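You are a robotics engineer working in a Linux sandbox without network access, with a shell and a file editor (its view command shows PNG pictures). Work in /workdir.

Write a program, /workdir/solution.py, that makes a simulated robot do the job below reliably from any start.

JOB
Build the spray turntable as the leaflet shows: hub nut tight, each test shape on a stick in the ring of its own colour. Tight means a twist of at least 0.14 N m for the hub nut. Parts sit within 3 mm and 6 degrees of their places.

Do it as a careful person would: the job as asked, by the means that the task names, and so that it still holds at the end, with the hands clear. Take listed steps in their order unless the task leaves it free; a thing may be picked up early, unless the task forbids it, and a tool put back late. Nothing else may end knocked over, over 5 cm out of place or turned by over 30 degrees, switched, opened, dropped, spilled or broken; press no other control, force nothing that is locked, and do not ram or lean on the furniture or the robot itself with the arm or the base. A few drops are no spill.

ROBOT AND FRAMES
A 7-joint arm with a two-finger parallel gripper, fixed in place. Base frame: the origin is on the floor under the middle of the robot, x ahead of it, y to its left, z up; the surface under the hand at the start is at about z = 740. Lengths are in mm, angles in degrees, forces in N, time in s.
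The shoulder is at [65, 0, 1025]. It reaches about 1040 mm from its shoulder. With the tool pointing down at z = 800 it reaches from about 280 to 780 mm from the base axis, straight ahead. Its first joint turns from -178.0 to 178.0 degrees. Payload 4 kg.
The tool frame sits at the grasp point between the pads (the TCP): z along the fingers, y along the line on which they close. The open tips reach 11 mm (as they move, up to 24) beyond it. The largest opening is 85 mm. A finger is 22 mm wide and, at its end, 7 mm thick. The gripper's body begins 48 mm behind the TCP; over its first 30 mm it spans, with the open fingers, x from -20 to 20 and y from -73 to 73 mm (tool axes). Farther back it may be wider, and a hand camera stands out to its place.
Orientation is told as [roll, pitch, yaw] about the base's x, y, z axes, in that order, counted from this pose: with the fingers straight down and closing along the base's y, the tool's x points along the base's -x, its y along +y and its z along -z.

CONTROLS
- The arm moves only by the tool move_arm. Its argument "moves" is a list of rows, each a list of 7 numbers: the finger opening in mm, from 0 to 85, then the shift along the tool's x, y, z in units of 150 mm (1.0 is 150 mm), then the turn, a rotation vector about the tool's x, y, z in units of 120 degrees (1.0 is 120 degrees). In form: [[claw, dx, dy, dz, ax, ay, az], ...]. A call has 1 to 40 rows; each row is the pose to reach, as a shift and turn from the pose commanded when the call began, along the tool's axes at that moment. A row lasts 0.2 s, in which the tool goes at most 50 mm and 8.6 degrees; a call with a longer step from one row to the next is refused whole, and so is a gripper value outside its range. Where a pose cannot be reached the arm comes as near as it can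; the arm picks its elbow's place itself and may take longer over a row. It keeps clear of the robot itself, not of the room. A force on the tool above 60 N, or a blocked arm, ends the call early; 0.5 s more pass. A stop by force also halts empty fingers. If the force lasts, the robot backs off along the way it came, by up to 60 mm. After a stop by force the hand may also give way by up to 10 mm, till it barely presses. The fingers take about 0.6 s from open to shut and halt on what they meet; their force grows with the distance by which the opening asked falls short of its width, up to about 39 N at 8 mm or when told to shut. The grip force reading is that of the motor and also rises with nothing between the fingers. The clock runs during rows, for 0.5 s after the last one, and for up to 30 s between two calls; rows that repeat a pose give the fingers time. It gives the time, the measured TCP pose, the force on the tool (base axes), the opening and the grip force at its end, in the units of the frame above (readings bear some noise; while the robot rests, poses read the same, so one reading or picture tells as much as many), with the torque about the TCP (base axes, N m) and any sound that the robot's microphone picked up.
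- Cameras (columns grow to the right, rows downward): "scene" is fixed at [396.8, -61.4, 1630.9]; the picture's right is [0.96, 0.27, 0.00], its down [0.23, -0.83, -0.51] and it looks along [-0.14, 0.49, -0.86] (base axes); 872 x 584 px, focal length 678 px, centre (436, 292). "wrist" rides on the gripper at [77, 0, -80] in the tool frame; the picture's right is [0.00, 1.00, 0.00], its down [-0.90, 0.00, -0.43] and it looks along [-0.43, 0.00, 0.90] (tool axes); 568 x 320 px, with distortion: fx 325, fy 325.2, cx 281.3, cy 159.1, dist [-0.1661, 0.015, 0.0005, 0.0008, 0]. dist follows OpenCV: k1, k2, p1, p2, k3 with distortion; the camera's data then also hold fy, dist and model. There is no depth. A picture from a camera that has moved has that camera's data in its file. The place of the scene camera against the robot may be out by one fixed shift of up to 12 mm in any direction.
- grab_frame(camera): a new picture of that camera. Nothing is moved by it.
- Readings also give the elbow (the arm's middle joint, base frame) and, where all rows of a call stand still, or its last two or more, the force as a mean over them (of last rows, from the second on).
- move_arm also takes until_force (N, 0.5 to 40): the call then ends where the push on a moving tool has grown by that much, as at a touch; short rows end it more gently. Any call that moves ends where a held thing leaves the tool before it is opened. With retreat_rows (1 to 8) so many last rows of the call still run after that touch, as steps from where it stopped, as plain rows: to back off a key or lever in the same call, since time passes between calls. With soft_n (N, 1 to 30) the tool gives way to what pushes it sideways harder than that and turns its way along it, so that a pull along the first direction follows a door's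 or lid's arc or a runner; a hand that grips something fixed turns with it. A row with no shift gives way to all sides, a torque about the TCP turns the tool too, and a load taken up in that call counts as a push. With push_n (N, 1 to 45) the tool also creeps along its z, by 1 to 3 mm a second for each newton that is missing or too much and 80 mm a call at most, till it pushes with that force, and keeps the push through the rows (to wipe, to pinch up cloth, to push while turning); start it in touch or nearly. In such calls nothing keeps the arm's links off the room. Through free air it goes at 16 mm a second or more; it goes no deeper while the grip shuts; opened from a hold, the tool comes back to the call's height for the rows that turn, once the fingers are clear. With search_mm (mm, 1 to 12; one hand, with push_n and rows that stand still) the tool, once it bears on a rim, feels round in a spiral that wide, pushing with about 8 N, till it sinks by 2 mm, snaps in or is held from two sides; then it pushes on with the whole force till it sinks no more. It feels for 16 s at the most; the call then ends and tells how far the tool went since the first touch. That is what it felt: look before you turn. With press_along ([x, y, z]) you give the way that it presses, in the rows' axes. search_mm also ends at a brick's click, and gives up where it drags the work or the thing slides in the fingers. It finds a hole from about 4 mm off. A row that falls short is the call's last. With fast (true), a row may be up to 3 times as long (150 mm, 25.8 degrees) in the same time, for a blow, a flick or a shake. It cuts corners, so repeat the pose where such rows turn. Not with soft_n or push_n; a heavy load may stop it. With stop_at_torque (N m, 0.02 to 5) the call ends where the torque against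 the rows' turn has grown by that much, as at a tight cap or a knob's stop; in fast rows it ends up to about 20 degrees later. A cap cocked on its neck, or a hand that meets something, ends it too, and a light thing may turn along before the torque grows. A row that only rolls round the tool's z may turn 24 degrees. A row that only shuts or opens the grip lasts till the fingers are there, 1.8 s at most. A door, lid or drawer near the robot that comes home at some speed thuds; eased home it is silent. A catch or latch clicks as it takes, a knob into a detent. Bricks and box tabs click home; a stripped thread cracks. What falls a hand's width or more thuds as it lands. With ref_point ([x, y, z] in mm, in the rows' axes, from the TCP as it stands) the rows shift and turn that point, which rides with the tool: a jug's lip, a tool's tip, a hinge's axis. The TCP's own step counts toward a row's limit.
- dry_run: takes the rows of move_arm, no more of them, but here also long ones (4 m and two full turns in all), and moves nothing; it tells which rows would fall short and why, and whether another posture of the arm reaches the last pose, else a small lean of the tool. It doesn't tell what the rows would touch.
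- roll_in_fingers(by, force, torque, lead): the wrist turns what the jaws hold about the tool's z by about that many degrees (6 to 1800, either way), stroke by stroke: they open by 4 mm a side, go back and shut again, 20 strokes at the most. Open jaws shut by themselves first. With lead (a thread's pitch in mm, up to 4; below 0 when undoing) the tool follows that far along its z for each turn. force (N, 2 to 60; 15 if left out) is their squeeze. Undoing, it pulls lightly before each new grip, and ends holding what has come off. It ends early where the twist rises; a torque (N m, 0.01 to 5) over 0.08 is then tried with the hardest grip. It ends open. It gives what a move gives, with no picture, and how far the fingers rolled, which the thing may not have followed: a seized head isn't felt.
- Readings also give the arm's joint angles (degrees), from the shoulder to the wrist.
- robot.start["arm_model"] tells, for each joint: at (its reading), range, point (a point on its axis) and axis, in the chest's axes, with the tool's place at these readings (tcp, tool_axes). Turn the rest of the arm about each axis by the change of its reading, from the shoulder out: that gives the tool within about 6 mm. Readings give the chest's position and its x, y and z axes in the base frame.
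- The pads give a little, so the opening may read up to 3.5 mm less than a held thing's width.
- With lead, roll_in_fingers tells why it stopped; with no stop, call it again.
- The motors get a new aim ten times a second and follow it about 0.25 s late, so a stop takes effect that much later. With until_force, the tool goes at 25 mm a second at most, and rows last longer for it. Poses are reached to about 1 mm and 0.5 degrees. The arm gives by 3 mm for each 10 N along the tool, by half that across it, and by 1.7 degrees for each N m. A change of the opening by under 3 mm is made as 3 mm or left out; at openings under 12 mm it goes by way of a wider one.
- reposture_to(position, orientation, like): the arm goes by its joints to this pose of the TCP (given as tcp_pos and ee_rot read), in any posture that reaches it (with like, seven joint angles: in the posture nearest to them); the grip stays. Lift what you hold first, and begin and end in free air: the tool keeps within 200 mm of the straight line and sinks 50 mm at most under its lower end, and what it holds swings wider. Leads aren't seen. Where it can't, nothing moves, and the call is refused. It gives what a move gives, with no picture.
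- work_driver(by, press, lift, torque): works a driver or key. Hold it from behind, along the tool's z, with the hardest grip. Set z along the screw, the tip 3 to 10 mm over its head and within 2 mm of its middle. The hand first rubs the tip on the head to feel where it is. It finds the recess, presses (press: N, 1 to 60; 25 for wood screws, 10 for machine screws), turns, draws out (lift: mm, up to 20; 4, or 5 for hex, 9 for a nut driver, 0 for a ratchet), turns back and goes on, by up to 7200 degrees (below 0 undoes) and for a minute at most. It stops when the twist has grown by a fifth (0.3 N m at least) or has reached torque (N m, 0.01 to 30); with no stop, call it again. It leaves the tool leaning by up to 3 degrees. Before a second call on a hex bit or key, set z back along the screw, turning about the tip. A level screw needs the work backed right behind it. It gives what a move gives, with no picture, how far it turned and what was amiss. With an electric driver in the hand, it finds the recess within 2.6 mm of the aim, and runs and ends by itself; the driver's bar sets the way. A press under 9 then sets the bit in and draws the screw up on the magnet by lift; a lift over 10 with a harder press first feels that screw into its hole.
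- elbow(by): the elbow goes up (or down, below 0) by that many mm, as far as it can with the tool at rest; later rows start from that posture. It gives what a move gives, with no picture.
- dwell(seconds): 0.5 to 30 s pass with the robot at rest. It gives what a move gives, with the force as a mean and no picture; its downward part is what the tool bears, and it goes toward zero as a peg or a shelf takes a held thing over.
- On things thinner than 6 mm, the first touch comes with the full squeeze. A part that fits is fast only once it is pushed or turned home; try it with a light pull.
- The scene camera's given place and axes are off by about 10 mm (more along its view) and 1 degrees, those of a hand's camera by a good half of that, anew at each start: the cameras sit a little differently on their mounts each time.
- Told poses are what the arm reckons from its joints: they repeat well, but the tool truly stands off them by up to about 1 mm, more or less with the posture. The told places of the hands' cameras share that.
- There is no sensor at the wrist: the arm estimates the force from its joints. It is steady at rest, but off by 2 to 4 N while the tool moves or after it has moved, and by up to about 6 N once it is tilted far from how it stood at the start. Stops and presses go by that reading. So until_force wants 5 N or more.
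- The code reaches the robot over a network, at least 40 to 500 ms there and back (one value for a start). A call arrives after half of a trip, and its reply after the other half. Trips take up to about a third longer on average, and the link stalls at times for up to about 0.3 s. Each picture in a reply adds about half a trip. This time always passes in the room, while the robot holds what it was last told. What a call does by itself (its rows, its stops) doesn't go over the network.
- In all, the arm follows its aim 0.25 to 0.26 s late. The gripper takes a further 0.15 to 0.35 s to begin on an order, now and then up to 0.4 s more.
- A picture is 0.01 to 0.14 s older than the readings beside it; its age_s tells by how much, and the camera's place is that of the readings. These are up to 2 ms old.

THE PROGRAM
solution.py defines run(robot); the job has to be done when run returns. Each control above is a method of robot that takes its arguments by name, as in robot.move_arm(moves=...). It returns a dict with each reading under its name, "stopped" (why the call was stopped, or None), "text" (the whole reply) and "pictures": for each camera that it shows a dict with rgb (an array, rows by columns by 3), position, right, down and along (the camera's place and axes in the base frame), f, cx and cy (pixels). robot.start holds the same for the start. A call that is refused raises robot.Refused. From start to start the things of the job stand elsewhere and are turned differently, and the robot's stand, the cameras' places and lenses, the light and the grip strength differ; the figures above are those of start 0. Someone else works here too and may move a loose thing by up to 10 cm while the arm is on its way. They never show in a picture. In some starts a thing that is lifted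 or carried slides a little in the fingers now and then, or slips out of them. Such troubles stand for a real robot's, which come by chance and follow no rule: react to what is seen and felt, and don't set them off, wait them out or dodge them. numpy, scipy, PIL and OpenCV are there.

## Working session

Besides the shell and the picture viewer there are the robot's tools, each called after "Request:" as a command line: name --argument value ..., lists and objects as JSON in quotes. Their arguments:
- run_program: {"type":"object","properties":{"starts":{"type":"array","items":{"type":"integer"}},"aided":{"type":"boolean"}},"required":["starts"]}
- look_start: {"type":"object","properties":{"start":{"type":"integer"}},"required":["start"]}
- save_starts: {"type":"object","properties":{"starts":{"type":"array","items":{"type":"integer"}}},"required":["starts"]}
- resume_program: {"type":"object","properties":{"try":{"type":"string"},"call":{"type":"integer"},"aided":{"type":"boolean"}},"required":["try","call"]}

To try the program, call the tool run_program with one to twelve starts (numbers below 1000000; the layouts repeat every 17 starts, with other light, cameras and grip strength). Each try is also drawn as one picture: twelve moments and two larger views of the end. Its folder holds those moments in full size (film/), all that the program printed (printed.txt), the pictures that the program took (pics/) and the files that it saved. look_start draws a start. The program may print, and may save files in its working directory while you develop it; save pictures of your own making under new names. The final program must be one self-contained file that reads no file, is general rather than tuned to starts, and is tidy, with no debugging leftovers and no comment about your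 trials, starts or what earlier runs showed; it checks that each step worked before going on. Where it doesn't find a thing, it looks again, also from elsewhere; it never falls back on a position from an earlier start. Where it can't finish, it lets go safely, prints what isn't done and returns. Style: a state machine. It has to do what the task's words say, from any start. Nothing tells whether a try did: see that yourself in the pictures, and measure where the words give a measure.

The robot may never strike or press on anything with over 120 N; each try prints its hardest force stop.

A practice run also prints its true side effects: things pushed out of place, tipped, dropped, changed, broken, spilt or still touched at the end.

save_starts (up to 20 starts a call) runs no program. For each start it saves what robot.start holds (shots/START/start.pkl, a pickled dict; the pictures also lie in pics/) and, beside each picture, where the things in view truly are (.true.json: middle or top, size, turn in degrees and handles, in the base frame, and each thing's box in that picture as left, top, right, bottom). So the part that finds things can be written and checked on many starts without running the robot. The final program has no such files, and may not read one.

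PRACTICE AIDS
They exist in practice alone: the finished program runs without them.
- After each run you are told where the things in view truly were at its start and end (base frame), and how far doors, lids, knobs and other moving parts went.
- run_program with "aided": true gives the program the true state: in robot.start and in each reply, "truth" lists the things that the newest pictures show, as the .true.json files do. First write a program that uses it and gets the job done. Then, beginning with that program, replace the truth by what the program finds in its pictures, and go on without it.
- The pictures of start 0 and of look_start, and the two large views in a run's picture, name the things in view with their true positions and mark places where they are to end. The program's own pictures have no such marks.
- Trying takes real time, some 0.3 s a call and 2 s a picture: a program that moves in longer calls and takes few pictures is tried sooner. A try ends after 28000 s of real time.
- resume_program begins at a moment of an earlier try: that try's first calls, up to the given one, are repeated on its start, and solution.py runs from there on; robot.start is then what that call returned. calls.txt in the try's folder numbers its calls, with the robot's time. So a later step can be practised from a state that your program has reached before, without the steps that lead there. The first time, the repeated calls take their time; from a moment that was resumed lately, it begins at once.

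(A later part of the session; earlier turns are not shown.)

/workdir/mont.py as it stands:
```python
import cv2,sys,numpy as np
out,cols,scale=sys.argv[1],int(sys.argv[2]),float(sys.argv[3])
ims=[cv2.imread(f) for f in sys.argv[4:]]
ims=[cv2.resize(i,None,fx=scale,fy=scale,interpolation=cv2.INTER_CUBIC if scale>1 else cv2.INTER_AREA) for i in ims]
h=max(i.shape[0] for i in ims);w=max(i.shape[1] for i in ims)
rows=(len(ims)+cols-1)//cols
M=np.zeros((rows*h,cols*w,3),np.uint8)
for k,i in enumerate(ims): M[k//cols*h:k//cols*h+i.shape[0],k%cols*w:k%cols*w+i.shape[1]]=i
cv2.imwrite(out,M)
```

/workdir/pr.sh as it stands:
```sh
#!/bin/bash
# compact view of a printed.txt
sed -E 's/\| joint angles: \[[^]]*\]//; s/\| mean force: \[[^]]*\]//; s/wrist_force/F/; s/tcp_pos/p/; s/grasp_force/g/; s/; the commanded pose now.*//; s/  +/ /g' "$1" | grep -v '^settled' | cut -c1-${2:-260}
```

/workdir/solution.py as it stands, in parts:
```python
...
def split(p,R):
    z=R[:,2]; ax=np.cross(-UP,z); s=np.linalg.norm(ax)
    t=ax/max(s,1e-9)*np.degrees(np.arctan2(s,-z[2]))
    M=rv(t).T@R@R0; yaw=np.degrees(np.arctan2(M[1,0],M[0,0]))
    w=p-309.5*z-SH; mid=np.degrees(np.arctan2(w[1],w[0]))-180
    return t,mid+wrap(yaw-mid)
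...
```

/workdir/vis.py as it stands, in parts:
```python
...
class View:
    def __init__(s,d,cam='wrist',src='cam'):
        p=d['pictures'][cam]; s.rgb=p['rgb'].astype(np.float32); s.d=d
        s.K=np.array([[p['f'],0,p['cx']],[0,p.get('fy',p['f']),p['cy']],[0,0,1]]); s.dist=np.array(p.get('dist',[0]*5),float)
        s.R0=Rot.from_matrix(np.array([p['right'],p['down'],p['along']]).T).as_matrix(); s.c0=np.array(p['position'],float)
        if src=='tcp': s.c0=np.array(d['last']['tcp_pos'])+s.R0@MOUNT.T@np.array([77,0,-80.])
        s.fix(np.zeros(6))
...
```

Request:
resume_program --try "008_start9" --call 125 --aided true

```text
start 9: the program ran to its end; ended at 484 s after 28 calls; force stops 0; side effects: none; picture: runs/013_start9/film.png
truly, at the start (base frame, mm): thrust bearing middle [255.0, 366.0, 752.0], turned 149.0 degrees; platter middle [144.0, 712.0, 764.0], turned 138.0 degrees; washer middle [32.0, 576.0, 755.0], turned -45.0 degrees; holding stick middle [478.0, 425.0, 785.0], turned -45.0 degrees; test shape middle [634.0, 364.0, 763.0], turned -52.0 degrees; holding stick middle [517.0, 386.0, 785.0], turned -45.0 degrees; test shape middle [453.0, 489.0, 763.0], turned 29.0 degrees; holding stick middle [555.0, 347.0, 785.0], turned -45.0 degrees; test shape middle [402.0, 389.0, 763.0], turned -28.0 degrees; holding stick middle [594.0, 308.0, 785.0], turned -45.0 degrees; test shape middle [580.0, 110.0, 754.0], turned -169.0 degrees; hub nut middle [-100.0, 640.0, 754.0], turned 158.0 degrees; ink middle [695.0, 207.0, 777.0], turned -45.0 degrees; thinner middle [748.0, 161.0, 777.0], turned -45.0 degrees
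truly, at the end (base frame, mm): platter middle [289.0, 498.0, 793.0], turned 87.0 degrees; washer middle [289.0, 498.0, 814.0], turned 149.0 degrees; test shape middle [453.0, 489.0, 763.0], turned 29.0 degrees; holding stick middle [555.0, 347.0, 785.0], turned -45.0 degrees; test shape middle [402.0, 389.0, 763.0], turned -28.0 degrees; holding stick middle [594.0, 308.0, 785.0], turned -45.0 degrees; test shape middle [580.0, 110.0, 754.0], turned -169.0 degrees; hub nut middle [288.0, 498.0, 824.0], turned 105.0 degrees; turntable foot middle [288.0, 498.0, 786.0], turned -100.0 degrees; turntable board middle [281.0, 494.0, 750.0], turned -45.0 degrees; turntable leaflet middle [575.0, 677.0, 873.0], turned -47.0 degrees
o the torque asked for
   TRUTH hub nut [288.0, 501.0, 824.0] 145.0 0 [816.0, 833.0]
roll_in_fingers{'by': 360, 'lead': 1.25, 'torque': 0.5, 'force': 20} -> t: 388.9 | tcp_pos: [287.9, 501.2, 845.4] | ee_rot: [-0.2, 0.2, -153.2] | wrist_force: [-1.2, -0.4, -1.6] | mean force: [-1.21, -0.31, -1.56] | torque: [0.18, -0.29, -0.13] | width: 44.8 | grasp_force: 0.1 | joint angles: [63.6, 43.4, -3.1, 80.8, 2.6, 55.6, -40.6] | fingers rolled: 1.0 | strokes: 2 | stopped: the twist at the wrist rose to the torque asked for
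   TRUTH hub nut [288.0, 501.0, 824.0] 140.0 0 [816.0, 833.0]
roll_in_fingers{'by': 360, 'lead': 1.25, 'torque': 0.65, 'force': 20} -> t: 401.5 | tcp_pos: [288.2, 501.4, 845.5] | ee_rot: [-0.2, 0.3, -166.1] | wrist_force: [0.5, -1.3, -1.3] | mean force: [0.61, -1.2, -1.33] | torque: [0.33, -0.16, -0.09] | width: 44.8 | grasp_force: 0.0 | joint angles: [65.6, 43.3, 0.3, 80.8, -0.1, 55.6, -51.5] | fingers rolled: 7.0 | strokes: 2 | stopped: the twist at the wrist rose to the torque asked for
   TRUTH hub nut [288.0, 502.0, 824.0] 127.0 0 [816.0, 833.0]
roll_in_fingers{'by': 360, 'lead': 1.25, 'torque': 0.8, 'force': 20} -> t: 414.3 | tcp_pos: [287.8, 501.4, 845.6] | ee_rot: [-0.2, 0.4, 161.2] | wrist_force: [0.5, -1.5, -0.7] | mean force: [0.51, -1.55, -0.64] | torque: [0.41, -0.19, -0.01] | width: 44.8 | grasp_force: 0.0 | joint angles: [70.6, 43.3, 8.9, 80.9, -6.9, 56.1, -79.1] | fingers rolled: 16.0 | strokes: 2 | stopped: the twist at the wrist rose to the torque asked for
   TRUTH hub nut [288.0, 501.0, 824.0] 95.0 0 [816.0, 833.0]
roll_in_fingers{'by': 360, 'lead': 1.25, 'torque': 1.0, 'force': 20} -> t: 444.4 | tcp_pos: [287.6, 499.9, 846.0] | ee_rot: [0.1, 0.7, -151.2] | wrist_force: [1.0, -0.3, 0.1] | mean force: [0.7, 0.09, 0.3] | torque: [0.24, -0.03, -0.05] | width: 44.5 | grasp_force: 0.0 | joint angles: [63.4, 43.2, -4.0, 81.2, 3.9, 55.3, -39.8] | fingers rolled: 115.0 | strokes: 4 | stopped: it turns too hard, or the strokes slip, at about 0.91 N m
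   TRUTH hub nut [289.0, 501.0, 824.0] -60.0 0 [816.0, 833.0]
roll_in_fingers{'by': 360, 'lead': 1.25, 'torque': 1.3, 'force': 20} -> t: 483.4 | tcp_pos: [288.6, 498.8, 847.4] | ee_rot: [0.0, 0.8, -148.6] | wrist_force: [-1.0, -0.1, -0.6] | mean force: [-0.5, -0.06, -0.53] | torque: [0.2, -0.32, 0.01] | width: 47.2 | grasp_force: 0.0 | joint angles: [62.4, 43.0, -5.5, 81.4, 5.1, 55.2, -37.9] | fingers rolled: 360.0 | strokes: 4
   TRUTH hub nut [288.0, 498.0, 824.0] 105.0 0 [816.0, 833.0]
```

```bash
cd /workdir; ./pr.sh runs/013_start9/printed.txt 330 | sed -E 's/\| F[^|]*\|//; s/\| width[^|]*\| g[^|]*//; s/roll_in_fingers//; s/.by.: 360, .lead.: 1.25,//' | head -18; grep -ci "crack\|sound" runs/013_start9/printed.txt
```

```text
 TRUTH platter [289.0, 501.0, 793.0] 138.0 2 [771.0, 815.0]
 TRUTH hub nut [289.0, 501.0, 824.0] 162.0 0 [816.0, 833.0]
{ 'torque': 0.1, 'force': 20} -> t: 316.3 | p: [288.5, 500.2, 844.5] | ee_rot: [0.0, 0.1, -120.4]  torque: [0.31, -0.23, -0.06] | fingers rolled: 0.0 | strokes: 2 | stopped: the twist at the wrist rose to the torque asked for
 TRUTH hub nut [289.0, 501.0, 824.0] 161.0 0 [816.0, 833.0]
{ 'torque': 0.16, 'force': 20} -> t: 328.3 | p: [288.5, 500.1, 844.7] | ee_rot: [-0.1, 0.0, -120.7]  torque: [0.25, -0.15, 0.1] | fingers rolled: 0.0 | strokes: 2 | stopped: the twist at the wrist rose to the torque asked for
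 TRUTH hub nut [289.0, 501.0, 824.0] 163.0 0 [816.0, 833.0]
{ 'torque': 0.25, 'force': 20} -> t: 341.2 | p: [288.5, 499.9, 845.2] | ee_rot: [-0.3, 0.1, -132.6]  torque: [0.15, -0.47, -0.06] | fingers rolled: 2.0 | strokes: 2 | stopped: the twist at the wrist rose to the torque asked for
 TRUTH hub nut [289.0, 501.0, 824.0] 161.0 0 [816.0, 833.0]
{ 'torque': 0.25, 'force': 20} -> t: 352.8 | p: [288.6, 499.9, 845.2] | ee_rot: [-0.2, 0.1, -136.7]  torque: [0.3, -0.21, -0.01] | fingers rolled: 2.0 | strokes: 2 | stopped: the twist at the wrist rose to the torque asked for
 TRUTH hub nut [288.0, 501.0, 824.0] 157.0 0 [816.0, 833.0]
{ 'torque': 0.32, 'force': 20} -> t: 364.8 | p: [288.3, 500.4, 845.3] | ee_rot: [-0.3, 0.2, -142.6]  torque: [0.06, -0.11, -0.03] | fingers rolled: 2.0 | strokes: 2 | stopped: the twist at the wrist rose to the torque asked for
 TRUTH hub nut [288.0, 501.0, 824.0] 151.0 0 [816.0, 833.0]
{ 'torque': 0.4, 'force': 20} -> t: 376.9 | p: [288.0, 501.0, 845.4] | ee_rot: [-0.3, 0.2, -149.2]  torque: [-0.02, -0.09, -0.08] | fingers rolled: 2.0 | strokes: 2 | stopped: the twist at the wrist rose to the torque asked for
 TRUTH hub nut [288.0, 501.0, 824.0] 145.0 0 [816.0, 833.0]
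{ 'torque': 0.5, 'force': 20} -> t: 388.9 | p: [287.9, 501.2, 845.4] | ee_rot: [-0.2, 0.2, -153.2]  torque: [0.18, -0.29, -0.13] | fingers rolled: 1.0 | strokes: 2 | stopped: the twist at the wrist rose to the torque asked for
 TRUTH hub nut [288.0, 501.0, 824.0] 140.0 0 [816.0, 833.0]
{ 'torque': 0.65, 'force': 20} -> t: 401.5 | p: [288.2, 501.4, 845.5] | ee_rot: [-0.2, 0.3, -166.1]  torque: [0.33, -0.16, -0.09] | fingers rolled: 7.0 | strokes: 2 | stopped: the twist at the wrist rose to the torque asked for
 TRUTH hub nut [288.0, 502.0, 824.0] 127.0 0 [816.0, 833.0]
0
```

Request:
save_starts --starts '[17,18,19,20,21,22,23,24,25,26,27,28,29,30,31,32,33]'

```text
shots/17: start.pkl, pics/000_scene.true.json, pics/000_wrist.true.json
shots/18: start.pkl, pics/000_scene.true.json, pics/000_wrist.true.json
shots/19: start.pkl, pics/000_scene.true.json, pics/000_wrist.true.json
shots/20: start.pkl, pics/000_scene.true.json, pics/000_wrist.true.json
shots/21: start.pkl, pics/000_scene.true.json, pics/000_wrist.true.json
shots/22: start.pkl, pics/000_scene.true.json, pics/000_wrist.true.json
shots/23: start.pkl, pics/000_scene.true.json, pics/000_wrist.true.json
shots/24: start.pkl, pics/000_scene.true.json, pics/000_wrist.true.json
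shots/25: start.pkl, pics/000_scene.true.json, pics/000_wrist.true.json
shots/26: start.pkl, pics/000_scene.true.json, pics/000_wrist.true.json
shots/27: start.pkl, pics/000_scene.true.json, pics/000_wrist.true.json
shots/28: start.pkl, pics/000_scene.true.json, pics/000_wrist.true.json
shots/29: start.pkl, pics/000_scene.true.json, pics/000_wrist.true.json
shots/30: start.pkl, pics/000_scene.true.json, pics/000_wrist.true.json
shots/31: start.pkl, pics/000_scene.true.json, pics/000_wrist.true.json
shots/32: start.pkl, pics/000_scene.true.json, pics/000_wrist.true.json
shots/33: start.pkl, pics/000_scene.true.json, pics/000_wrist.true.json
```

```bash
cd /workdir; python mont.py v/m.png 3 1 runs/007_start9/{fing85,fing42,fing0,b0,b2,b3,b5,p2,p3}.png runs/008_start9/{w0,w2,w5,n0,n2,n9}.png runs/009_start9/{s0,s2,s3}.png
```

```text
(no output)
```

View /workdir/v/m.png

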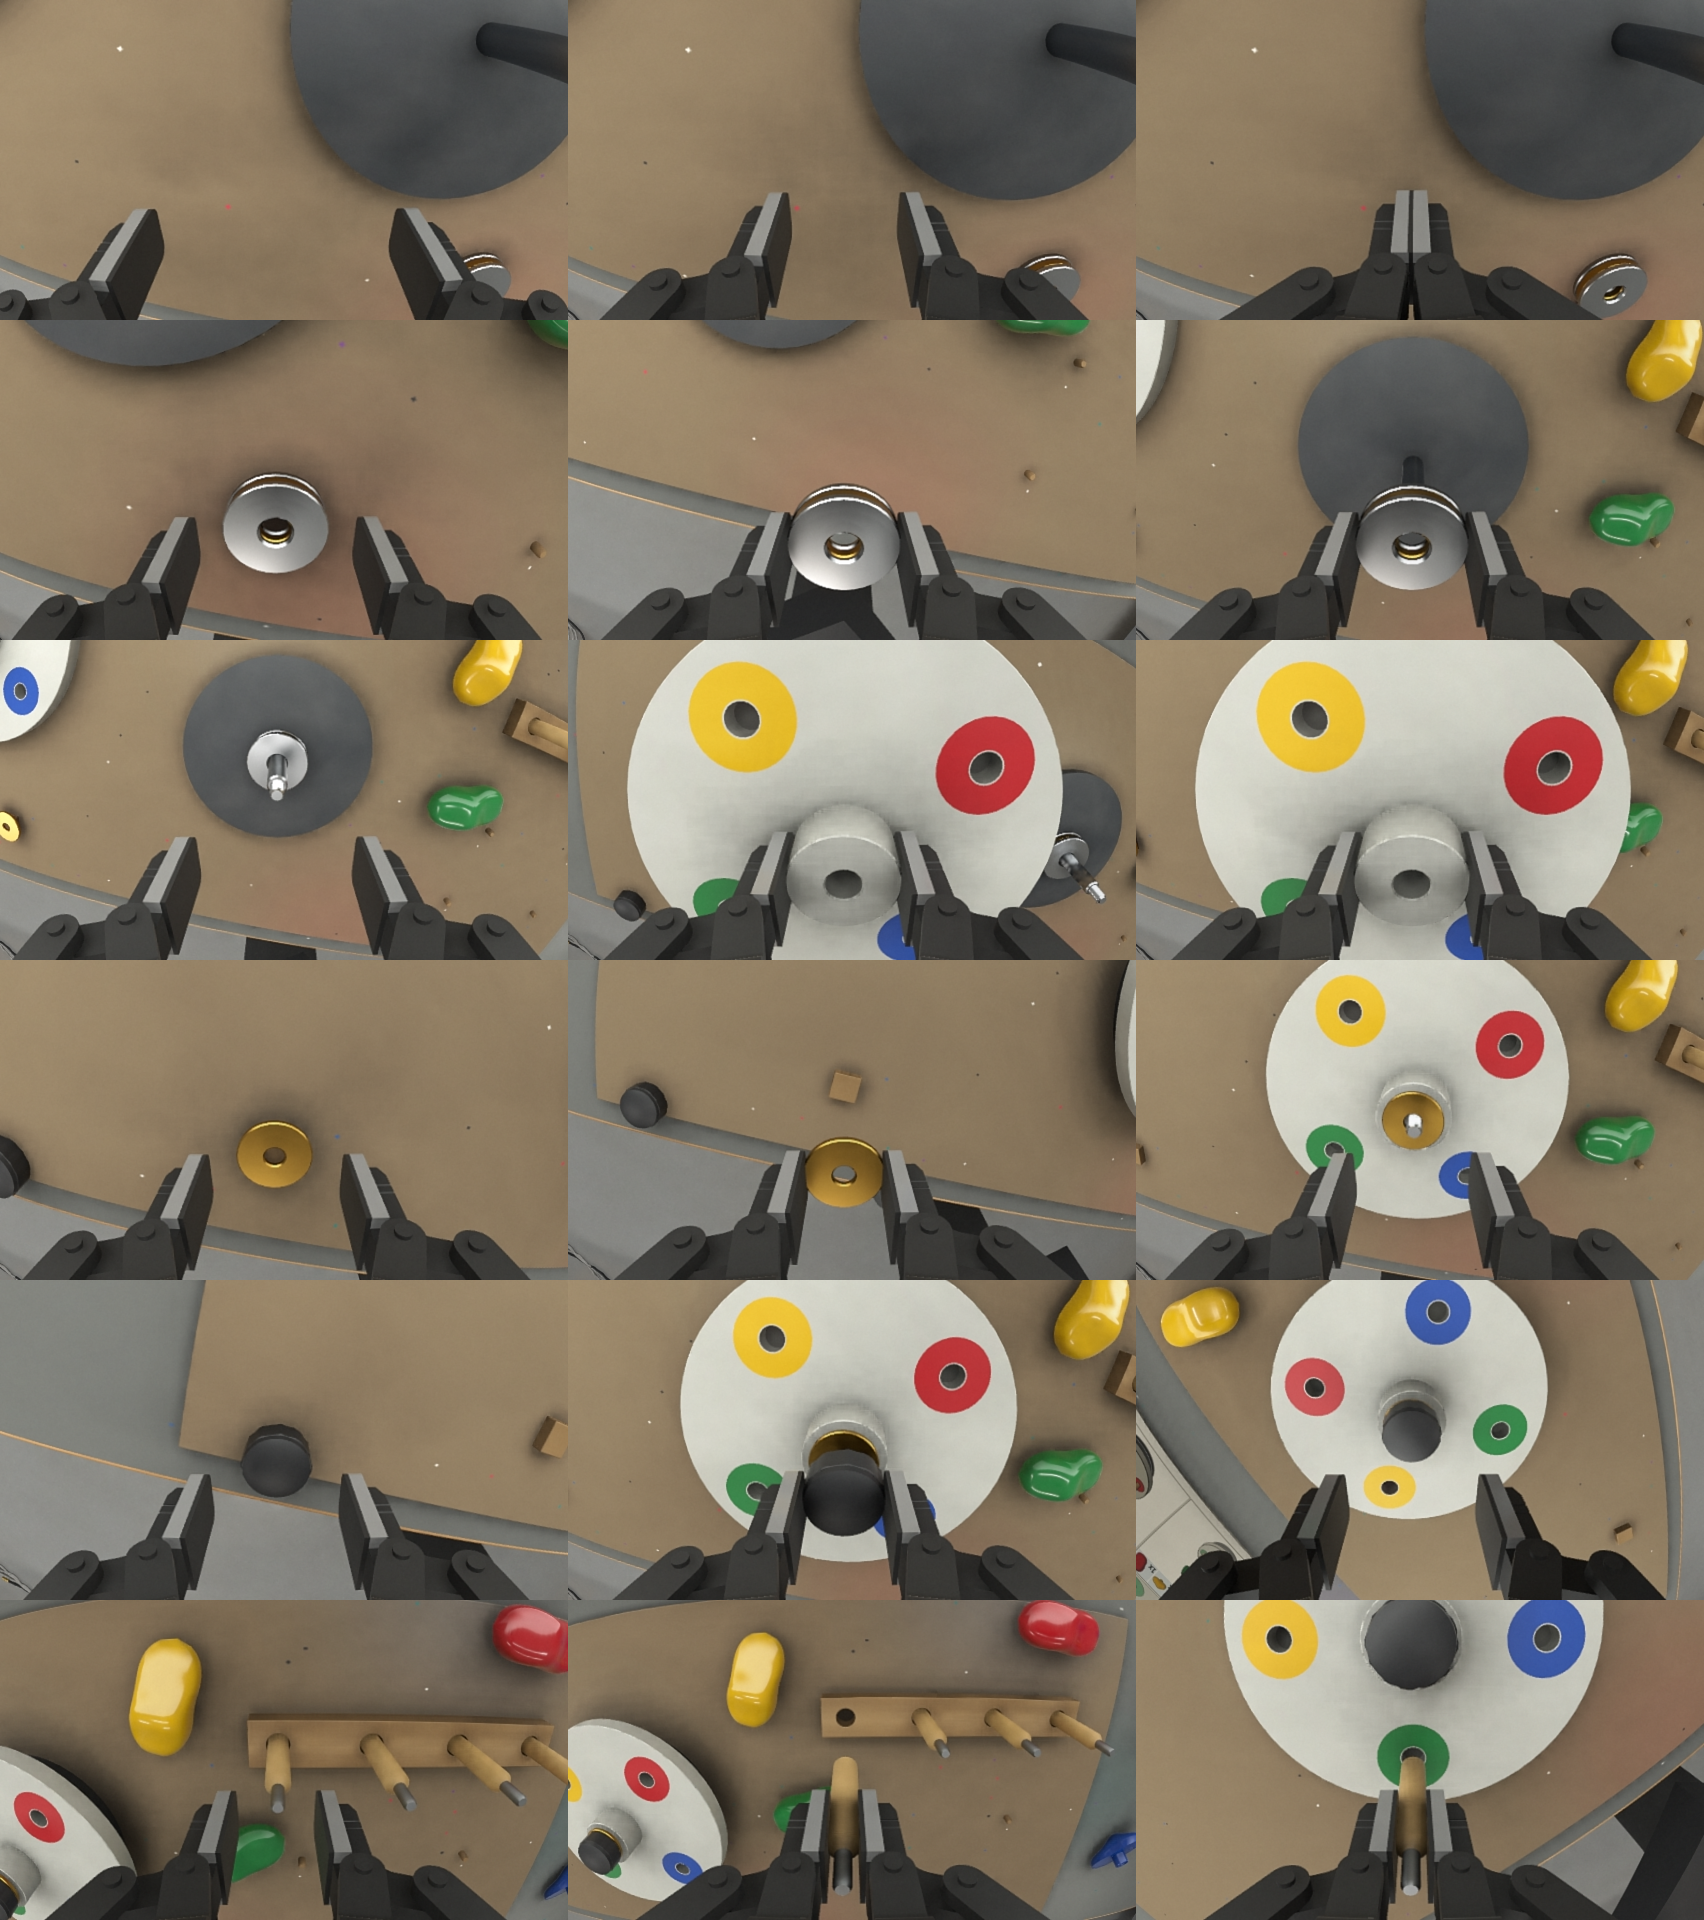

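```bash
mkdir -p /workdir/src; cd /workdir; cat > src/a_base.py <<'E'
"""Builds the spray turntable.

The scene camera finds the board, the wrist camera is calibrated on the foot, and every part is then
measured by fitting its outline to close views. Lengths are in mm, angles in degrees, poses 4 x 4.
"""
from dataclasses import dataclass, field
from itertools import product

import cv2
import numpy as np
from scipy.interpolate import PchipInterpolator
from scipy.ndimage import gaussian_filter1d, map_coordinates
from scipy.optimize import least_squares
from scipy.spatial.transform import Rotation

X, Y, Z = np.eye(3)
DOWN = np.diag([-1.0, 1.0, -1.0, 1.0])
TABLE = 740.0


class Trouble(Exception):
    """A step did not work."""


# ---------------------------------------------------------------- geometry

def shift(p):
    T = np.eye(4)
    T[:3, 3] = p
    return T


def turn(vector):
    T = np.eye(4)
    T[:3, :3] = cv2.Rodrigues(np.radians(np.asarray(vector, float)))[0]
    return T


def turn_of(T):
    return Rotation.from_matrix(T[:3, :3]).as_rotvec(degrees=True)


def inv(T):
    return np.linalg.inv(T)


def put(T, points):
    return points @ T[:3, :3].T + T[:3, 3]


def spot(T):
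    return T[:3, 3]


def moved_to(T, p):
    return shift(p - spot(T)) @ T


def norm(v):
    return np.linalg.norm(v, axis=-1)


def unit(v):
    return v / np.maximum(norm(v), 1e-9)[..., None]


def wrap(angle):
    return (angle + 180) % 360 - 180


def bearing_of(v):
    return np.degrees(np.arctan2(v[1], v[0]))


def angle_between(a, b):
    return np.degrees(np.arccos(np.clip(unit(a) @ unit(b), -1, 1)))


def swing(a, b):
    """The least turn that takes direction a to direction b."""
    return turn(unit(np.cross(a, b)) * angle_between(a, b))


def tilt_of(T):
    return angle_between(T[:3, 2], Z)


def circle(radius, z=0.0, count=72):
    a = np.arange(count) * 2 * np.pi / count
    return np.c_[radius * np.cos(a), radius * np.sin(a), np.full(count, z)]


def box(low, high, pitch):
    """Points on the faces of a box."""
    axes = [np.linspace(a, b, int(np.ceil((b - a) / pitch)) + 1) for a, b in zip(low, high)]
    points = np.stack(np.meshgrid(*axes), -1).reshape(-1, 3)
    return points[(np.isclose(points, low) | np.isclose(points, high)).any(1)]


# ---------------------------------------------------------------- the arm

SHOULDER = np.array([60.0, 0.0, 1024.8])
UPPER_ARM, FOREARM, WRIST_TO_TCP = 420.75, 314.3, 309.5


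def wrist_of(tool):
    return spot(tool) - WRIST_TO_TCP * tool[:3, 2]


def reachable(tool):
    """Whether the arm takes this pose with its elbow up and every joint off its ends."""
    w = wrist_of(tool) - SHOULDER
    bend = (w @ w - UPPER_ARM ** 2 - FOREARM ** 2) / (2 * UPPER_ARM * FOREARM)
    if not -0.7 < bend < 0.98:
        return False
    bend = np.arccos(bend)
    pitch = np.arctan2(norm(w[:2]), w[2]) + bend - np.arctan2(FOREARM * np.sin(bend), UPPER_ARM + FOREARM * np.cos(bend))
    M = (turn(bearing_of(w) * Z) @ turn(np.degrees(pitch) * Y)).T @ tool
    twist, fold, roll = bearing_of(M[:2, 2]), angle_between(M[:3, 2], Z), bearing_of([M[2, 0], -M[2, 1]])
    return abs(twist) < 100 and 14 < fold < 112 and abs(roll) < 160


def lean_and_yaw(tool):
    """The tool's attitude as a lean from straight down and a yaw within half a turn of the wrist's middle."""
    lean = swing(-Z, tool[:3, 2])
    middle = bearing_of(wrist_of(tool) - SHOULDER) - 180
    return turn_of(lean), middle + wrap(bearing_of((lean.T @ tool @ DOWN)[:2, 0]) - middle)


def between(start, end, step=35.0, straight=True):
    """Poses from start to end; the TCP goes straight, or else the wrist does, which keeps it within reach."""
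    (lean0, yaw0), (lean1, yaw1) = lean_and_yaw(start), lean_and_yaw(end)
    lever = 0.0 if straight else WRIST_TO_TCP
    p0, p1 = (spot(T) - lever * T[:3, 2] for T in (start, end))
    length = norm(p1 - p0) + lever * np.radians(norm(lean1 - lean0))
    count = int(np.ceil(max(1, length / step, (norm(lean1 - lean0) + abs(yaw1 - yaw0)) / 7)))
    poses = []
    for k in np.arange(1, count + 1) / count:
        T = turn(lean0 + k * (lean1 - lean0)) @ turn((yaw0 + k * (yaw1 - yaw0)) * Z) @ DOWN
        poses.append(shift(p0 + k * (p1 - p0) + lever * T[:3, 2]) @ T)
    return poses


def tip_reach(opening):
    """How far the fingertips stand out beyond the TCP."""
    return np.sqrt(57.15 ** 2 - (opening / 2 - 5.3) ** 2) - 32.4


def finger_boxes(opening):
    tip, inner = tip_reach(opening), opening / 2
    parts = [(11, inner, inner + 7.5, tip - 8, tip), (11, inner, inner + 14, tip - 38, tip - 8),
             (20, inner, inner + 31, tip - 62, tip - 38), (20, 0, max(inner + 31, 65), -95, tip - 62)]
    return [((-x, min(s * a, s * b), low), (x, max(s * a, s * b), high)) for x, a, b, low, high in parts for s in (-1, 1)]


HAND_BODY = np.vstack([box((62, -17, -118), (100, 17, -75), 8), box((35, -50, -175), (80, 50, -135), 12),
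                       box((-58, -18, -125), (-38, 18, -75), 8), box((-24, -40, -90), (24, 40, -48), 8)]
                      + [circle(42 if z > -140 else 50, z, 28) for z in range(-90, -370, -20)])


def hand_points(opening):
    return np.vstack([HAND_BODY] + [box(low, high, 4 if high[2] > -10 else 8) for low, high in finger_boxes(opening)])


class Arm:
    """Moves the tool along lists of poses. Rows count from the commanded pose, which a Kalman filter keeps track of."""

    def __init__(self, robot):
        self.robot = robot
        self.opening = 85.0
        self.take(robot.start)
        self.restart()

    def take(self, reply):
        self.reply = reply
        self.width = reply["width"]
        self.tool = shift(reply["tcp_pos"])
        self.tool[:3, :3] = Rotation.from_euler("xyz", reply["ee_rot"], degrees=True).as_matrix()
        self.tool = self.tool @ DOWN

    def restart(self):
        self.aim = self.tool.copy()
        self.doubt = np.diag([1.0] * 3 + [0.3] * 3) ** 2

    def correct(self, travel):
        spread = np.eye(6)
        spread[:3, 3:] = np.radians(np.cross(np.eye(3), travel))
        self.doubt = spread @ self.doubt @ spread.T + np.diag([0.05] * 3 + [0.01] * 3) ** 2
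        gain = self.doubt @ np.linalg.inv(self.doubt + np.diag([0.5] * 3 + [0.2] * 3) ** 2)
        change = gain @ np.r_[spot(self.tool) - spot(self.aim), turn_of(self.tool @ self.aim.T)]
        self.doubt -= gain @ self.doubt
        self.aim = moved_to(turn(change[3:]) @ self.aim, spot(self.aim) + change[:3])

    def follow(self, poses, free=True, **options):
        """Returns whether the last pose was reached. With free, nothing is expected to push the tool off its aim."""
        poses = list(poses) + [poses[-1]]
        while poses:
            steps = [inv(self.aim) @ T for T in poses[:40]]
            steps = steps[:next((k for k, T in enumerate(steps) if norm(turn_of(T)) > 150), 40)]
            rows = [[float(v) for v in (self.opening, *spot(T) / 150, *turn_of(T) / 120)] for T in steps]
            self.take(self.robot.move_arm(moves=rows, **options))
            end, poses = poses[len(steps) - 1], poses[len(steps):]
            travel = spot(end) - spot(self.aim)
            if self.reply["stopped"] and "until_force" in options and norm(turn_of(steps[-1])) < 3:
                along = unit(travel)
                self.aim = shift(along * (along @ (spot(self.tool) - spot(self.aim)))) @ self.aim
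                self.doubt[:3, :3] += np.outer(along, along)
                return False
            if self.reply["stopped"] or "out of reach" in self.reply["text"]:
                self.restart()
                return False
            self.aim = end
            if free and norm(travel) > 8:
                self.correct(travel)
        return True

    def line(self, end, step=35.0, **options):
        return self.follow(between(self.aim, end, step), **options)

    def feel(self, end, step=5.0, force=9.0):
        """A straight move that ends at a touch, which counts only when felt twice at one place. Returns the way left."""
        left = np.inf
        while not self.line(end, step, free=False, until_force=force):
            before, left = left, norm(spot(end) - spot(self.aim))
            if before - left < 0.8:
                return left
            step = min(step, 1.5)
        return 0.0

    def grip(self, opening):
        self.opening = float(opening)
        self.follow([self.aim] * 4, free=False)
        return self.width
E
cat > src/b_view.py <<'E'


# ---------------------------------------------------------------- pictures

WRIST_CAMERA = np.array([[0, -0.9027, -0.4303, 77], [1, 0, 0, 0], [0, -0.4303, 0.9027, -80], [0, 0, 0, 1.0]])
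BOARD_COLOUR = np.array([150.0, 125.0, 95.0])


@dataclass
class Camera:
    """What has been learnt about a camera: its error on the mount and the gains that make its colours standard."""
    name: str
    error: np.ndarray = field(default_factory=lambda: np.zeros(6))
    gains: np.ndarray = field(default_factory=lambda: np.ones(3))


class View:
    """One picture with the geometry of its camera."""

    def __init__(self, camera, picture, tool, width):
        self.camera, self.raw, self.width = camera, picture["rgb"], width
        self.matrix = np.array([[picture["f"], 0, picture["cx"]], [0, picture.get("fy", picture["f"]), picture["cy"]], [0, 0, 1]])
        self.distortion = np.array(picture.get("dist", np.zeros(5)), float)
        self.told = shift(picture["position"])
        self.told[:3, :3] = Rotation.from_matrix(np.array([picture[k] for k in ("right", "down", "along")]).T).as_matrix()
        self.tool = tool
        if camera.name == "wrist":
            self.tool = moved_to(self.told @ inv(WRIST_CAMERA), spot(tool))
            self.told = self.tool @ WRIST_CAMERA
        self.refresh()

    def aim(self, error):
        self.pose = self.told @ shift(error[:3]) @ turn(error[3:])

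    def refresh(self):
        self.aim(self.camera.error)
        self.rgb = (self.raw * self.camera.gains).astype(np.float32)
        self.clear = np.ones(self.raw.shape[:2], np.uint8)
        if self.camera.name == "wrist":
            for low, high in finger_boxes(self.width):
                corners = self.pixels(put(self.tool, np.clip(box(low, high, 20), (-99, -99, -60), 99)))
                cv2.fillConvexPoly(self.clear, cv2.convexHull(np.int32(corners)), 0)
            self.clear = cv2.erode(self.clear, np.ones((5, 5)))

    def pixels(self, points):
        q = (points - spot(self.pose)) @ self.pose[:3, :3]
        q = q[..., :2] / np.maximum(q[..., 2:], 1e-3)
        q = q / np.maximum(norm(q) / 1.45, 1)[..., None]
        x, y, rr = q[..., 0], q[..., 1], (q * q).sum(-1)
        k1, k2, p1, p2, k3 = self.distortion
        gain = 1 + rr * (k1 + rr * (k2 + rr * k3))
        q = np.stack([x * gain + 2 * p1 * x * y + p2 * (rr + 2 * x * x), y * gain + 2 * p2 * x * y + p1 * (rr + 2 * y * y)], -1)
        return q * np.diag(self.matrix)[:2] + self.matrix[:2, 2]

    def rays(self, pixels):
        flat = cv2.undistortPointsIter(np.asarray(pixels, float).reshape(-1, 1, 2), self.matrix, self.distortion,
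                                       None, None, (cv2.TERM_CRITERIA_COUNT, 30, 0))[:, 0]
        return unit(np.c_[flat, np.ones(len(flat))]) @ self.pose[:3, :3].T

    def shows(self, pixels):
        return map_coordinates(self.clear, [pixels[..., 1], pixels[..., 0]], order=0) > 0

    def sample(self, image, points):
        """The image where a grid of points appears, and which of them are in sight."""
        pixels = self.pixels(points).astype(np.float32)
        return cv2.remap(image, pixels, None, cv2.INTER_LINEAR), cv2.remap(self.clear, pixels, None, cv2.INTER_NEAREST) > 0


def level_grid(frame, low, high, z, cell):
    """A level grid of points over a rectangle in the frame's x and y."""
    u, v = np.meshgrid(np.arange(low[0], high[0], cell), np.arange(low[1], high[1], cell))
    points = put(frame, np.dstack([u, v, 0 * u]))
    points[..., 2] = z
    return points


def ring_mean(image, inner, outer, cell):
    reach = int(outer / cell)
    radius = np.hypot(*np.mgrid[-reach:reach + 1, -reach:reach + 1]) * cell
    kernel = np.float32((radius >= inner) & (radius <= outer))
    return cv2.filter2D(np.float32(image), -1, kernel / kernel.sum(), borderType=cv2.BORDER_CONSTANT)


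def ramp(value, zero, one):
    return np.clip((value - zero) / (one - zero), 0, 1)


def warmth(rgb):
    return np.log((rgb[..., 0] + 4) / (rgb[..., 2] + 4))


def brown(rgb):
    share = (rgb[..., 1] - rgb[..., 2]) / np.maximum(rgb[..., 0] - rgb[..., 2], 1)
    return ramp(warmth(rgb), 0.15, 0.3) * ramp(warmth(rgb), 1.0, 0.8) * ramp(share, 0.05, 0.2) * ramp(share, 1.3, 1.1)


BOARD_HALF = np.array([420.0, 175.0])
BOARD_TOP = TABLE + 6


def find_board(view):
    """A frame on the board under the foot, x to the right and y away from the robot; None if the view has no foot."""
    cell = 5
    points = level_grid(np.eye(4), (-900, -900), (1300, 1300), BOARD_TOP + 6, cell)
    rgb, seen = view.sample(view.rgb, points)
    wood, light = brown(rgb) * seen, rgb.mean(-1)
    around = ring_mean(wood, 82, 125, cell)
    surround = ring_mean(wood * light, 82, 125, cell) / (around + 1e-3)
    dark = ramp(ring_mean(light, 15, 60, cell) / (surround + 1), 0.9, 0.7)
    score = around * dark * ring_mean(seen * (1 - wood), 15, 60, cell) * (norm(points[..., :2]) < 950)
    if score.max() < 0.45:
        return None
    foot = points.reshape(-1, 3)[score.argmax()] - 6 * Z

    def cover(frame):
        colours, seen = view.sample(view.rgb, level_grid(frame, -BOARD_HALF, BOARD_HALF, BOARD_TOP, 12))
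        return np.mean(np.where(seen, brown(colours), 0.5))

    return max((shift(foot) @ turn((bearing_of(foot) - 90 + a) * Z) for a in range(-75, 76, 2)), key=cover)


def learn_colours(view, board):
    rgb, seen = view.sample(np.float32(view.raw), level_grid(board, (-300, -160), (300, 150), BOARD_TOP, 6))
    wood = rgb[seen & (brown(rgb) > 0.5)]
    if len(wood) > 100:
        view.camera.gains = BOARD_COLOUR / np.median(wood, 0)
E
cat > lib.py <<'E'
import glob,pickle,json,sys,time
exec(compile(''.join(open(f).read() for f in sorted(glob.glob('/workdir/src/[a-y]_*.py'))),'main','exec'))
np.set_printoptions(precision=2,suppress=True,linewidth=200)
def load(f): return pickle.load(open(f,'rb'))
FOOT={0:(218,501,-45),1:(147,571,-45),2:(608,300,-90),3:(324,536,-45),4:(608,350,-90),5:(253,536,-45),6:(359,571,-45),7:(289,571,-45),8:(147,571,-45),9:(289,501,-45),10:(324,536,-45),11:(508,350,-90),12:(608,300,-90),13:(324,536,-45),14:(253,536,-45),15:(253,536,-45),16:(182,536,-45)}
def truth0(s): return json.load(open(f'/workdir/shots/{s}/pics/000_scene.true.json'))['things']
E
cat > t1.py <<'E'
from lib import *
for s in range(34):
    d=load(f'shots/{s}/start.pkl'); v=View(Camera('scene'),d['pictures']['scene'],np.eye(4),85)
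    t=time.time(); b=find_board(v); learn_colours(v,b); f=FOOT[s%17]
    w=View(Camera('wrist'),d['pictures']['wrist'],shift(d['tcp_pos']),85); learn_colours(w,b)
    print(s,spot(b)[:2]-f[:2],round(bearing_of(b[:2,0])-f[2],1),BOARD_COLOUR/v.camera.gains,BOARD_COLOUR/w.camera.gains,round(time.time()-t,2), [t['centre'][:2] for t in truth0(s) if t['name'] in('platter','hub nut')])
E
python t1.py
```

```text
0 [-13. -26.] 0.7 [149.53 129.88 107.05] [150.48 135.8  113.08] 0.09 [[20.0, 799.0], [117.0, 655.0]]
1 [-32. -21.] 2.2 [202.41 176.14 135.31] [194.53 163.38 124.69] 0.08 [[4.0, 763.0], [-28.0, 584.0]]
2 [  2. -10.] 0.4 [141.22 125.61 102.  ] [144.03 127.04 100.34] 0.07 [[702.0, 638.0], [419.0, 311.0]]
3 [-9.  9.] -0.0 [169.34 145.67 118.05] [152.41 131.91 106.21] 0.07 [[225.0, 690.0], [60.0, 774.0]]
4 [-13. -10.] -1.3 [142.87 117.34  86.16] [151.56 121.63  87.83] 0.07 [[665.0, 723.0], [552.0, 485.0]]
5 [-33.  34.] -1.1 [153.36 130.5  101.48] [148.81 124.07  94.33] 0.07 [[39.0, 776.0], [-148.0, 694.0]]
6 [-9.  9.] 0.9 [147.38 128.    99.19] [145.61 122.87  95.05] 0.07 [[193.0, 876.0], [177.0, 657.0]]
7 [ 16. -11.] -0.6 [162.29 142.04 110.32] [161.46 144.03 113.7 ] 0.08 [[89.0, 829.0], [-42.0, 656.0]]
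8 [-27.  -1.] -1.9 [139.8  111.48  84.63] [125.69 101.84  74.36] 0.07 [[-11.0, 790.0], [-132.0, 575.0]]
9 [ 26. -41.] -0.4 [158.76 131.05 100.98] [128.23 111.    86.47] 0.07 [[144.0, 712.0], [-100.0, 640.0]]
10 [ 21. -26.] -2.1 [155.   136.97 112.91] [159.17 143.26 123.03] 0.07 [[111.0, 795.0], [16.0, 590.0]]
11 [ -8. -10.] 1.2 [147.25 123.11  95.91] [156.07 130.8  101.66] 0.07 [[535.0, 539.0], [364.0, 715.0]]
12 [-13. -20.] -1.8 [130.78 110.91  93.  ] [140.31 123.44 106.16] 0.07 [[641.0, 539.0], [488.0, 372.0]]
13 [16. -6.] 1.3 [152.9  127.    93.72] [149.7  135.94 106.51] 0.07 [[182.0, 731.0], [233.0, 478.0]]
14 [-38.  -1.] -3.9 [127.97 115.99  98.16] [118.79 105.75  85.16] 0.07 [[110.0, 712.0], [-97.0, 655.0]]
15 [7. 4.] 0.3 [172.07 149.25 118.26] [166.94 149.62 117.59] 0.07 [[94.0, 844.0], [-5.0, 750.0]]
16 [38. -6.] -2.5 [139.28 134.06 107.74] [157.61 137.71 105.91] 0.08 [[-28.0, 791.0], [68.0, 465.0]]
17 [-58.  -6.] -3.9 [181.09 159.5  133.57] [152.33 135.53 113.5 ] 0.08 [[20.0, 799.0], [117.0, 655.0]]
18 [-2.  9.] -0.0 [158.34 142.42 112.26] [167.32 151.29 121.34] 0.08 [[4.0, 763.0], [-28.0, 584.0]]
19 [-13. -10.] -1.0 [152.91 130.58 106.83] [139.   124.59 106.04] 0.07 [[702.0, 638.0], [419.0, 311.0]]
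20 [ -9. -16.] -1.2 [153.03 137.59 116.06] [155.72 134.88 111.09] 0.07 [[225.0, 690.0], [60.0, 774.0]]
21 [-38.   5.] 0.9 [129.35 113.59  93.74] [130.68 108.63  86.76] 0.07 [[665.0, 723.0], [552.0, 485.0]]
22 [22.  9.] -0.8 [165.61 144.76 108.67] [158.42 130.75  93.68] 0.07 [[39.0, 776.0], [-148.0, 694.0]]
23 [  6. -11.] 0.9 [181.66 156.28 127.  ] [192.13 165.21 136.09] 0.08 [[193.0, 876.0], [177.0, 657.0]]
24 [-4.  4.] -2.4 [159.65 132.43 103.97] [148.97 129.9  104.19] 0.08 [[89.0, 829.0], [-42.0, 656.0]]
25 [-27.  19.] 0.5 [162.31 143.66 115.34] [150. 125.  95.] 0.08 [[-11.0, 790.0], [-132.0, 575.0]]
26 [-9. -1.] -1.2 [146.88 133.95 107.98] [146.28 131.53 104.11] 0.08 [[144.0, 712.0], [-100.0, 640.0]]
27 [ -4. -21.] -1.9 [163.69 141.44 110.14] [172.06 151.66 120.84] 0.08 [[111.0, 795.0], [16.0, 590.0]]
28 [ -3. -40.] -1.5 [167.04 143.97 113.62] [157.76 142.29 114.3 ] 0.08 [[535.0, 539.0], [364.0, 715.0]]
29 [12. -5.] 0.4 [155.39 130.15  97.84] [147.26 133.54 105.99] 0.08 [[641.0, 539.0], [488.0, 372.0]]
30 [-14.   9.] 0.4 [179.69 148.   115.  ] [145.39 123.89  98.94] 0.09 [[182.0, 731.0], [233.0, 478.0]]
31 [-18.   4.] -3.5 [154.12 139.56 119.13] [158.91 132.12 107.69] 0.09 [[110.0, 712.0], [-97.0, 655.0]]
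32 [-43.  -1.] -1.4 [161.71 140.12 111.85] [137.01 119.08  92.71] 0.08 [[94.0, 844.0], [-5.0, 750.0]]
33 [ 28. -11.] 0.2 [166.95 144.22 112.44] [177.81 150.66 116.12] 0.08 [[-28.0, 791.0], [68.0, 465.0]]
```

```bash
cd /workdir; sed -i 's/BOARD_COLOUR = np.array(\[150.0, 125.0, 95.0\])/BOARD_COLOUR = np.array([152.0, 132.0, 105.0])/' src/b_view.py
cat > src/c_parts.py <<'E'


# ---------------------------------------------------------------- the parts

def lathe(*profile):
    return np.vstack([circle(radius, z) for radius, z in profile])


def shape_solids():
    """A test shape as convex slices and its boss; the nose points along x and the origin is under the boss."""
    knots = [-34, -33, -30, -26, -20, -13, -8, -4, 0, 5, 12, 20, 26, 30, 33, 34]
    width = PchipInterpolator(knots, [0, 4.1, 10.3, 13.5, 16.1, 17, 16.7, 16.3, 16.2, 16.4, 17, 16.1, 13.5, 10.2, 4, 0])
    height = PchipInterpolator(knots, [0, 4.8, 10.6, 13, 15.9, 19.8, 22, 22.1, 20.7, 17.9, 14.2, 11.9, 9.9, 8, 2.5, 0])
    a = np.pi / 2 * (1 - np.cos(np.linspace(0, np.pi, 25)))
    across, up = np.sign(np.cos(a)) * np.abs(np.cos(a)) ** 0.61, np.abs(np.sin(a)) ** 0.61
    stations = -34 * np.cos(np.linspace(0, np.pi, 45))
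    return [np.vstack([np.c_[x + 0 * a, width(x) * across, 12 + height(x) * up] for x in stations if low < x < high])
            for low, high in ((-35, 3), (-1, 13), (9, 35))] + [lathe((7, 0), (7.7, 0.7), (7.7, 12.5))]


def dark(rgb):
    return -rgb.mean(-1)


def brass(rgb):
    return 200 * (rgb[..., 0] - rgb[..., 2]) / (rgb[..., 0] + 30)


def plain(rgb):
    return rgb


HUES = {
    "green": lambda rgb: rgb[..., 1] - rgb[..., 0],
    "blue": lambda rgb: rgb[..., 2] - rgb[..., 0],
    "red": lambda rgb: rgb[..., 0] - rgb[..., 1],
    "yellow": lambda rgb: np.minimum(rgb[..., 0], 1.15 * rgb[..., 1]) - rgb[..., 2],
}
RINGS = {colour: put(turn(a * Z), 62 * X + 14 * Z) for colour, a in zip(HUES, (45, 135, 225, 315))}


@dataclass(eq=False)
class Kind:
    """A kind of part: convex solids, the channel in which it stands out, and flat marks with channels of their own."""
    solids: list
    channel: callable
    marks: list = field(default_factory=list)

    def __post_init__(self):
        self.points = np.vstack(self.solids)
        self.height = self.points[:, 2].max()


FOOT = Kind([lathe((70, 2.5), (70, 10))], dark)
BEARING = Kind([lathe((21, 0), (21, 12))], plain)
PLATTER = Kind([lathe((90, 0), (90, 14)), lathe((20, 14), (20, 36))], None,
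               [(circle(18.9) + RINGS[colour], hue) for colour, hue in HUES.items()])
WASHER = Kind([lathe((16, 0), (16, 3))], brass)
NUT = Kind([lathe((16, 0), (16, 14), (12, 17))], dark)
STICK = Kind([lathe((6, 0), (6, 66)), lathe((3, 66), (3, 79))], plain)
SHAPES = {colour: Kind(shape_solids(), hue) for colour, hue in HUES.items()}
E
cat > src/e_world.py <<'E'


# ---------------------------------------------------------------- room to move

class Relief:
    """The height of everything on the table, from convex solids that are grown sideways by a margin."""
    CELL, CORNER, SIZE = 2.0, -1100.0, 1200

    def __init__(self, solids, margin):
        self.heights = np.full((self.SIZE, self.SIZE), TABLE, np.float32)
        for solid in sorted(solids, key=lambda s: s[:, 2].max()):
            hull = cv2.convexHull(np.int32(np.round(16 * (solid[:, :2] - self.CORNER) / self.CELL)))
            top = float(solid[:, 2].max())
            cv2.fillConvexPoly(self.heights, hull, top, shift=4)
            cv2.polylines(self.heights, [hull], True, top, max(1, int(2 * margin / self.CELL)), shift=4)

    def gap(self, points):
        """The least height of the points above what is under them."""
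        cells = np.clip(np.round((points[:, :2] - self.CORNER) / self.CELL).astype(int), 0, self.SIZE - 1)
        return (points[:, 2] - self.heights[cells[:, 1], cells[:, 0]]).min()


def sheet_solids(frame, left, right, height, lean):
    """A sheet that stands on the frame's x axis and leans back toward its y."""
    return [put(frame, box((left, z * lean, 0), (right, z * lean + 200, z + 12), 1000)) for z in np.arange(0, height, 12)]


def view_pose(target, direction, distance, yaw):
    """The tool pose that puts the wrist camera at a distance and direction from a target, looking at it."""
    T = turn(yaw * Z) @ DOWN
    T = swing((T @ WRIST_CAMERA)[:3, 2], -direction) @ T
    return shift(target + distance * direction - spot(T @ WRIST_CAMERA)) @ T


def heading(azimuth, lean):
    return (turn(azimuth * Z) @ turn(lean * Y))[:3, 2]


def raised(tool, z):
    """The pose lifted to a height, and drawn toward the robot as far as its reach demands."""
    tool = shift(max(0.0, z - tool[2, 3]) * Z) @ tool
    w = wrist_of(tool) - SHOULDER
    excess = norm(w[:2]) - np.sqrt(max(724.0 ** 2 - w[2] ** 2, 0))
    return shift(-max(excess, 0) * unit(w * (1, 1, 0))) @ tool


def route(start, end, points, relief):
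    """Poses that lead from start to end within reach and clear of everything, or None."""
    margin = min(25.0, *(relief.gap(put(T, points)) - 1 for T in (start, end)))
    inward = unit((spot(start) + spot(end)) * (1, 1, 0))
    home = shift(430 * inward + 1030 * Z) @ turn((bearing_of(inward) - 180) * Z) @ DOWN
    ways = [[]] + [[raised(start, z), raised(end, z)] for z in (870, 920, 980, 1060)]
    for way in ways + [[raised(start, z), home, raised(end, z)] for z in (920, 1030)]:
        stops = [start] + way + [end]
        poses = [T for a, b in zip(stops, stops[1:]) for T in between(a, b, straight=False)]
        if all(reachable(T) and relief.gap(put(T, points)) >= margin for T in poses):
            return poses
    return None
E
cat > collect.py <<'E'
def run(robot):
    import pickle
    arm=Arm(robot); log=[]
    def snap(tag,cam='wrist'):
        r=robot.grab_frame(camera=cam); p=r['pictures'][cam]; q=dict(p); q['rgb']=cv2.imencode('.png',p['rgb'])[1]
        log.append(dict(tag=tag,cam=cam,pic=q,tool=arm.tool,width=arm.width,truth=r['truth'])); return View(Camera(cam),p,arm.tool,arm.width)
    board=find_board(snap('scene','scene')); things=log[0]['truth']
    def world(): return Relief(sheet_solids(board@shift([0,190,-6]),-260,260,290,0.577)+[box((-900,-900,740),(1200,1200,826),5000)],8)
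    rel=world(); pts=hand_points(85)
    def go(T):
        path=route(arm.aim,T,pts,rel) if reachable(T) and rel.gap(put(T,pts))>8 else None
        if path is None: return False
        ok=arm.follow(path); e=spot(arm.tool)-spot(T)
        if not ok or norm(e)>2.5: print('MISS',ok,e,arm.reply['text'][-300:])
        return True
    yaw=bearing_of(board[:2,1])-180
    print(go(view_pose(spot(board),Z,400,yaw))); board=find_board(snap('high')); rel=world(); yaw=bearing_of(board[:2,1])-180
    foot=spot(board)+8*Z; out=bearing_of(foot-SHOULDER)
    for k,(a,lean,d) in enumerate(((0,25,300),(0,0,185),(80,25,200),(80,-10,280),(-80,25,200),(-80,-10,280),(0,-25,220))):
        if go(view_pose(foot,heading(out+a,lean),d,out+a-180)): snap('cal')
        else: print('no cal',k)
    for u in (-110,110):
        if go(view_pose(put(board,np.array([u*.3,290,120])),unit(board[:3,:3]@[u,-290,270]),420,yaw)): snap('leaf')
        else: print('no leaf',u)
    for u in (340,115,-115,-340):
        for lean in (0,8,16,24,32):
            t=put(board,np.array([u,20,0]))
            if go(view_pose(t,heading(bearing_of(t-SHOULDER),-lean),390,yaw)): snap('survey'); print('survey',u,lean); break
    for t in things+[x for l in log for x in l['truth']]:
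        if t['name'] not in ('platter','hub nut','thrust bearing','washer','test shape','holding stick'): continue
        c=np.array(t['centre']); key='%s %d %d'%(t['name'],c[0],c[1])
        if any(l['tag'].split()[0]==key.split()[0] and l['tag'] not in('scene','high','cal','leaf','survey') and norm(np.array(l['tag'].split()[-2:],float)-c[:2])<(70 if 'stick' in key else 10) for l in log): continue
        out=bearing_of(c-SHOULDER); chosen=[]; D=260 if t['name']=='platter' else 190
        for n in range(3):
            opts=[]
            for az,lean,dy in product(range(0,360,30),(20,38),(0,45,-45,90,-90)):
                d=heading(az,lean); T=view_pose(c,d,D,out-180+dy)
                opts.append((0.5*angle_between(T[:3,2],-Z)+0.1*abs(dy)-min([angle_between(d,e) for e in chosen]+[55]),len(opts),d,T))
            for _,_,d,T in sorted(opts):
                if go(T): chosen.append(d); snap(key); break
            else: print('no view',key)
    pickle.dump(log,open('log.pkl','wb')); print(len(log))
E
cat src/[a-y]_*.py collect.py > solution.py
```

```text
(no output)
```

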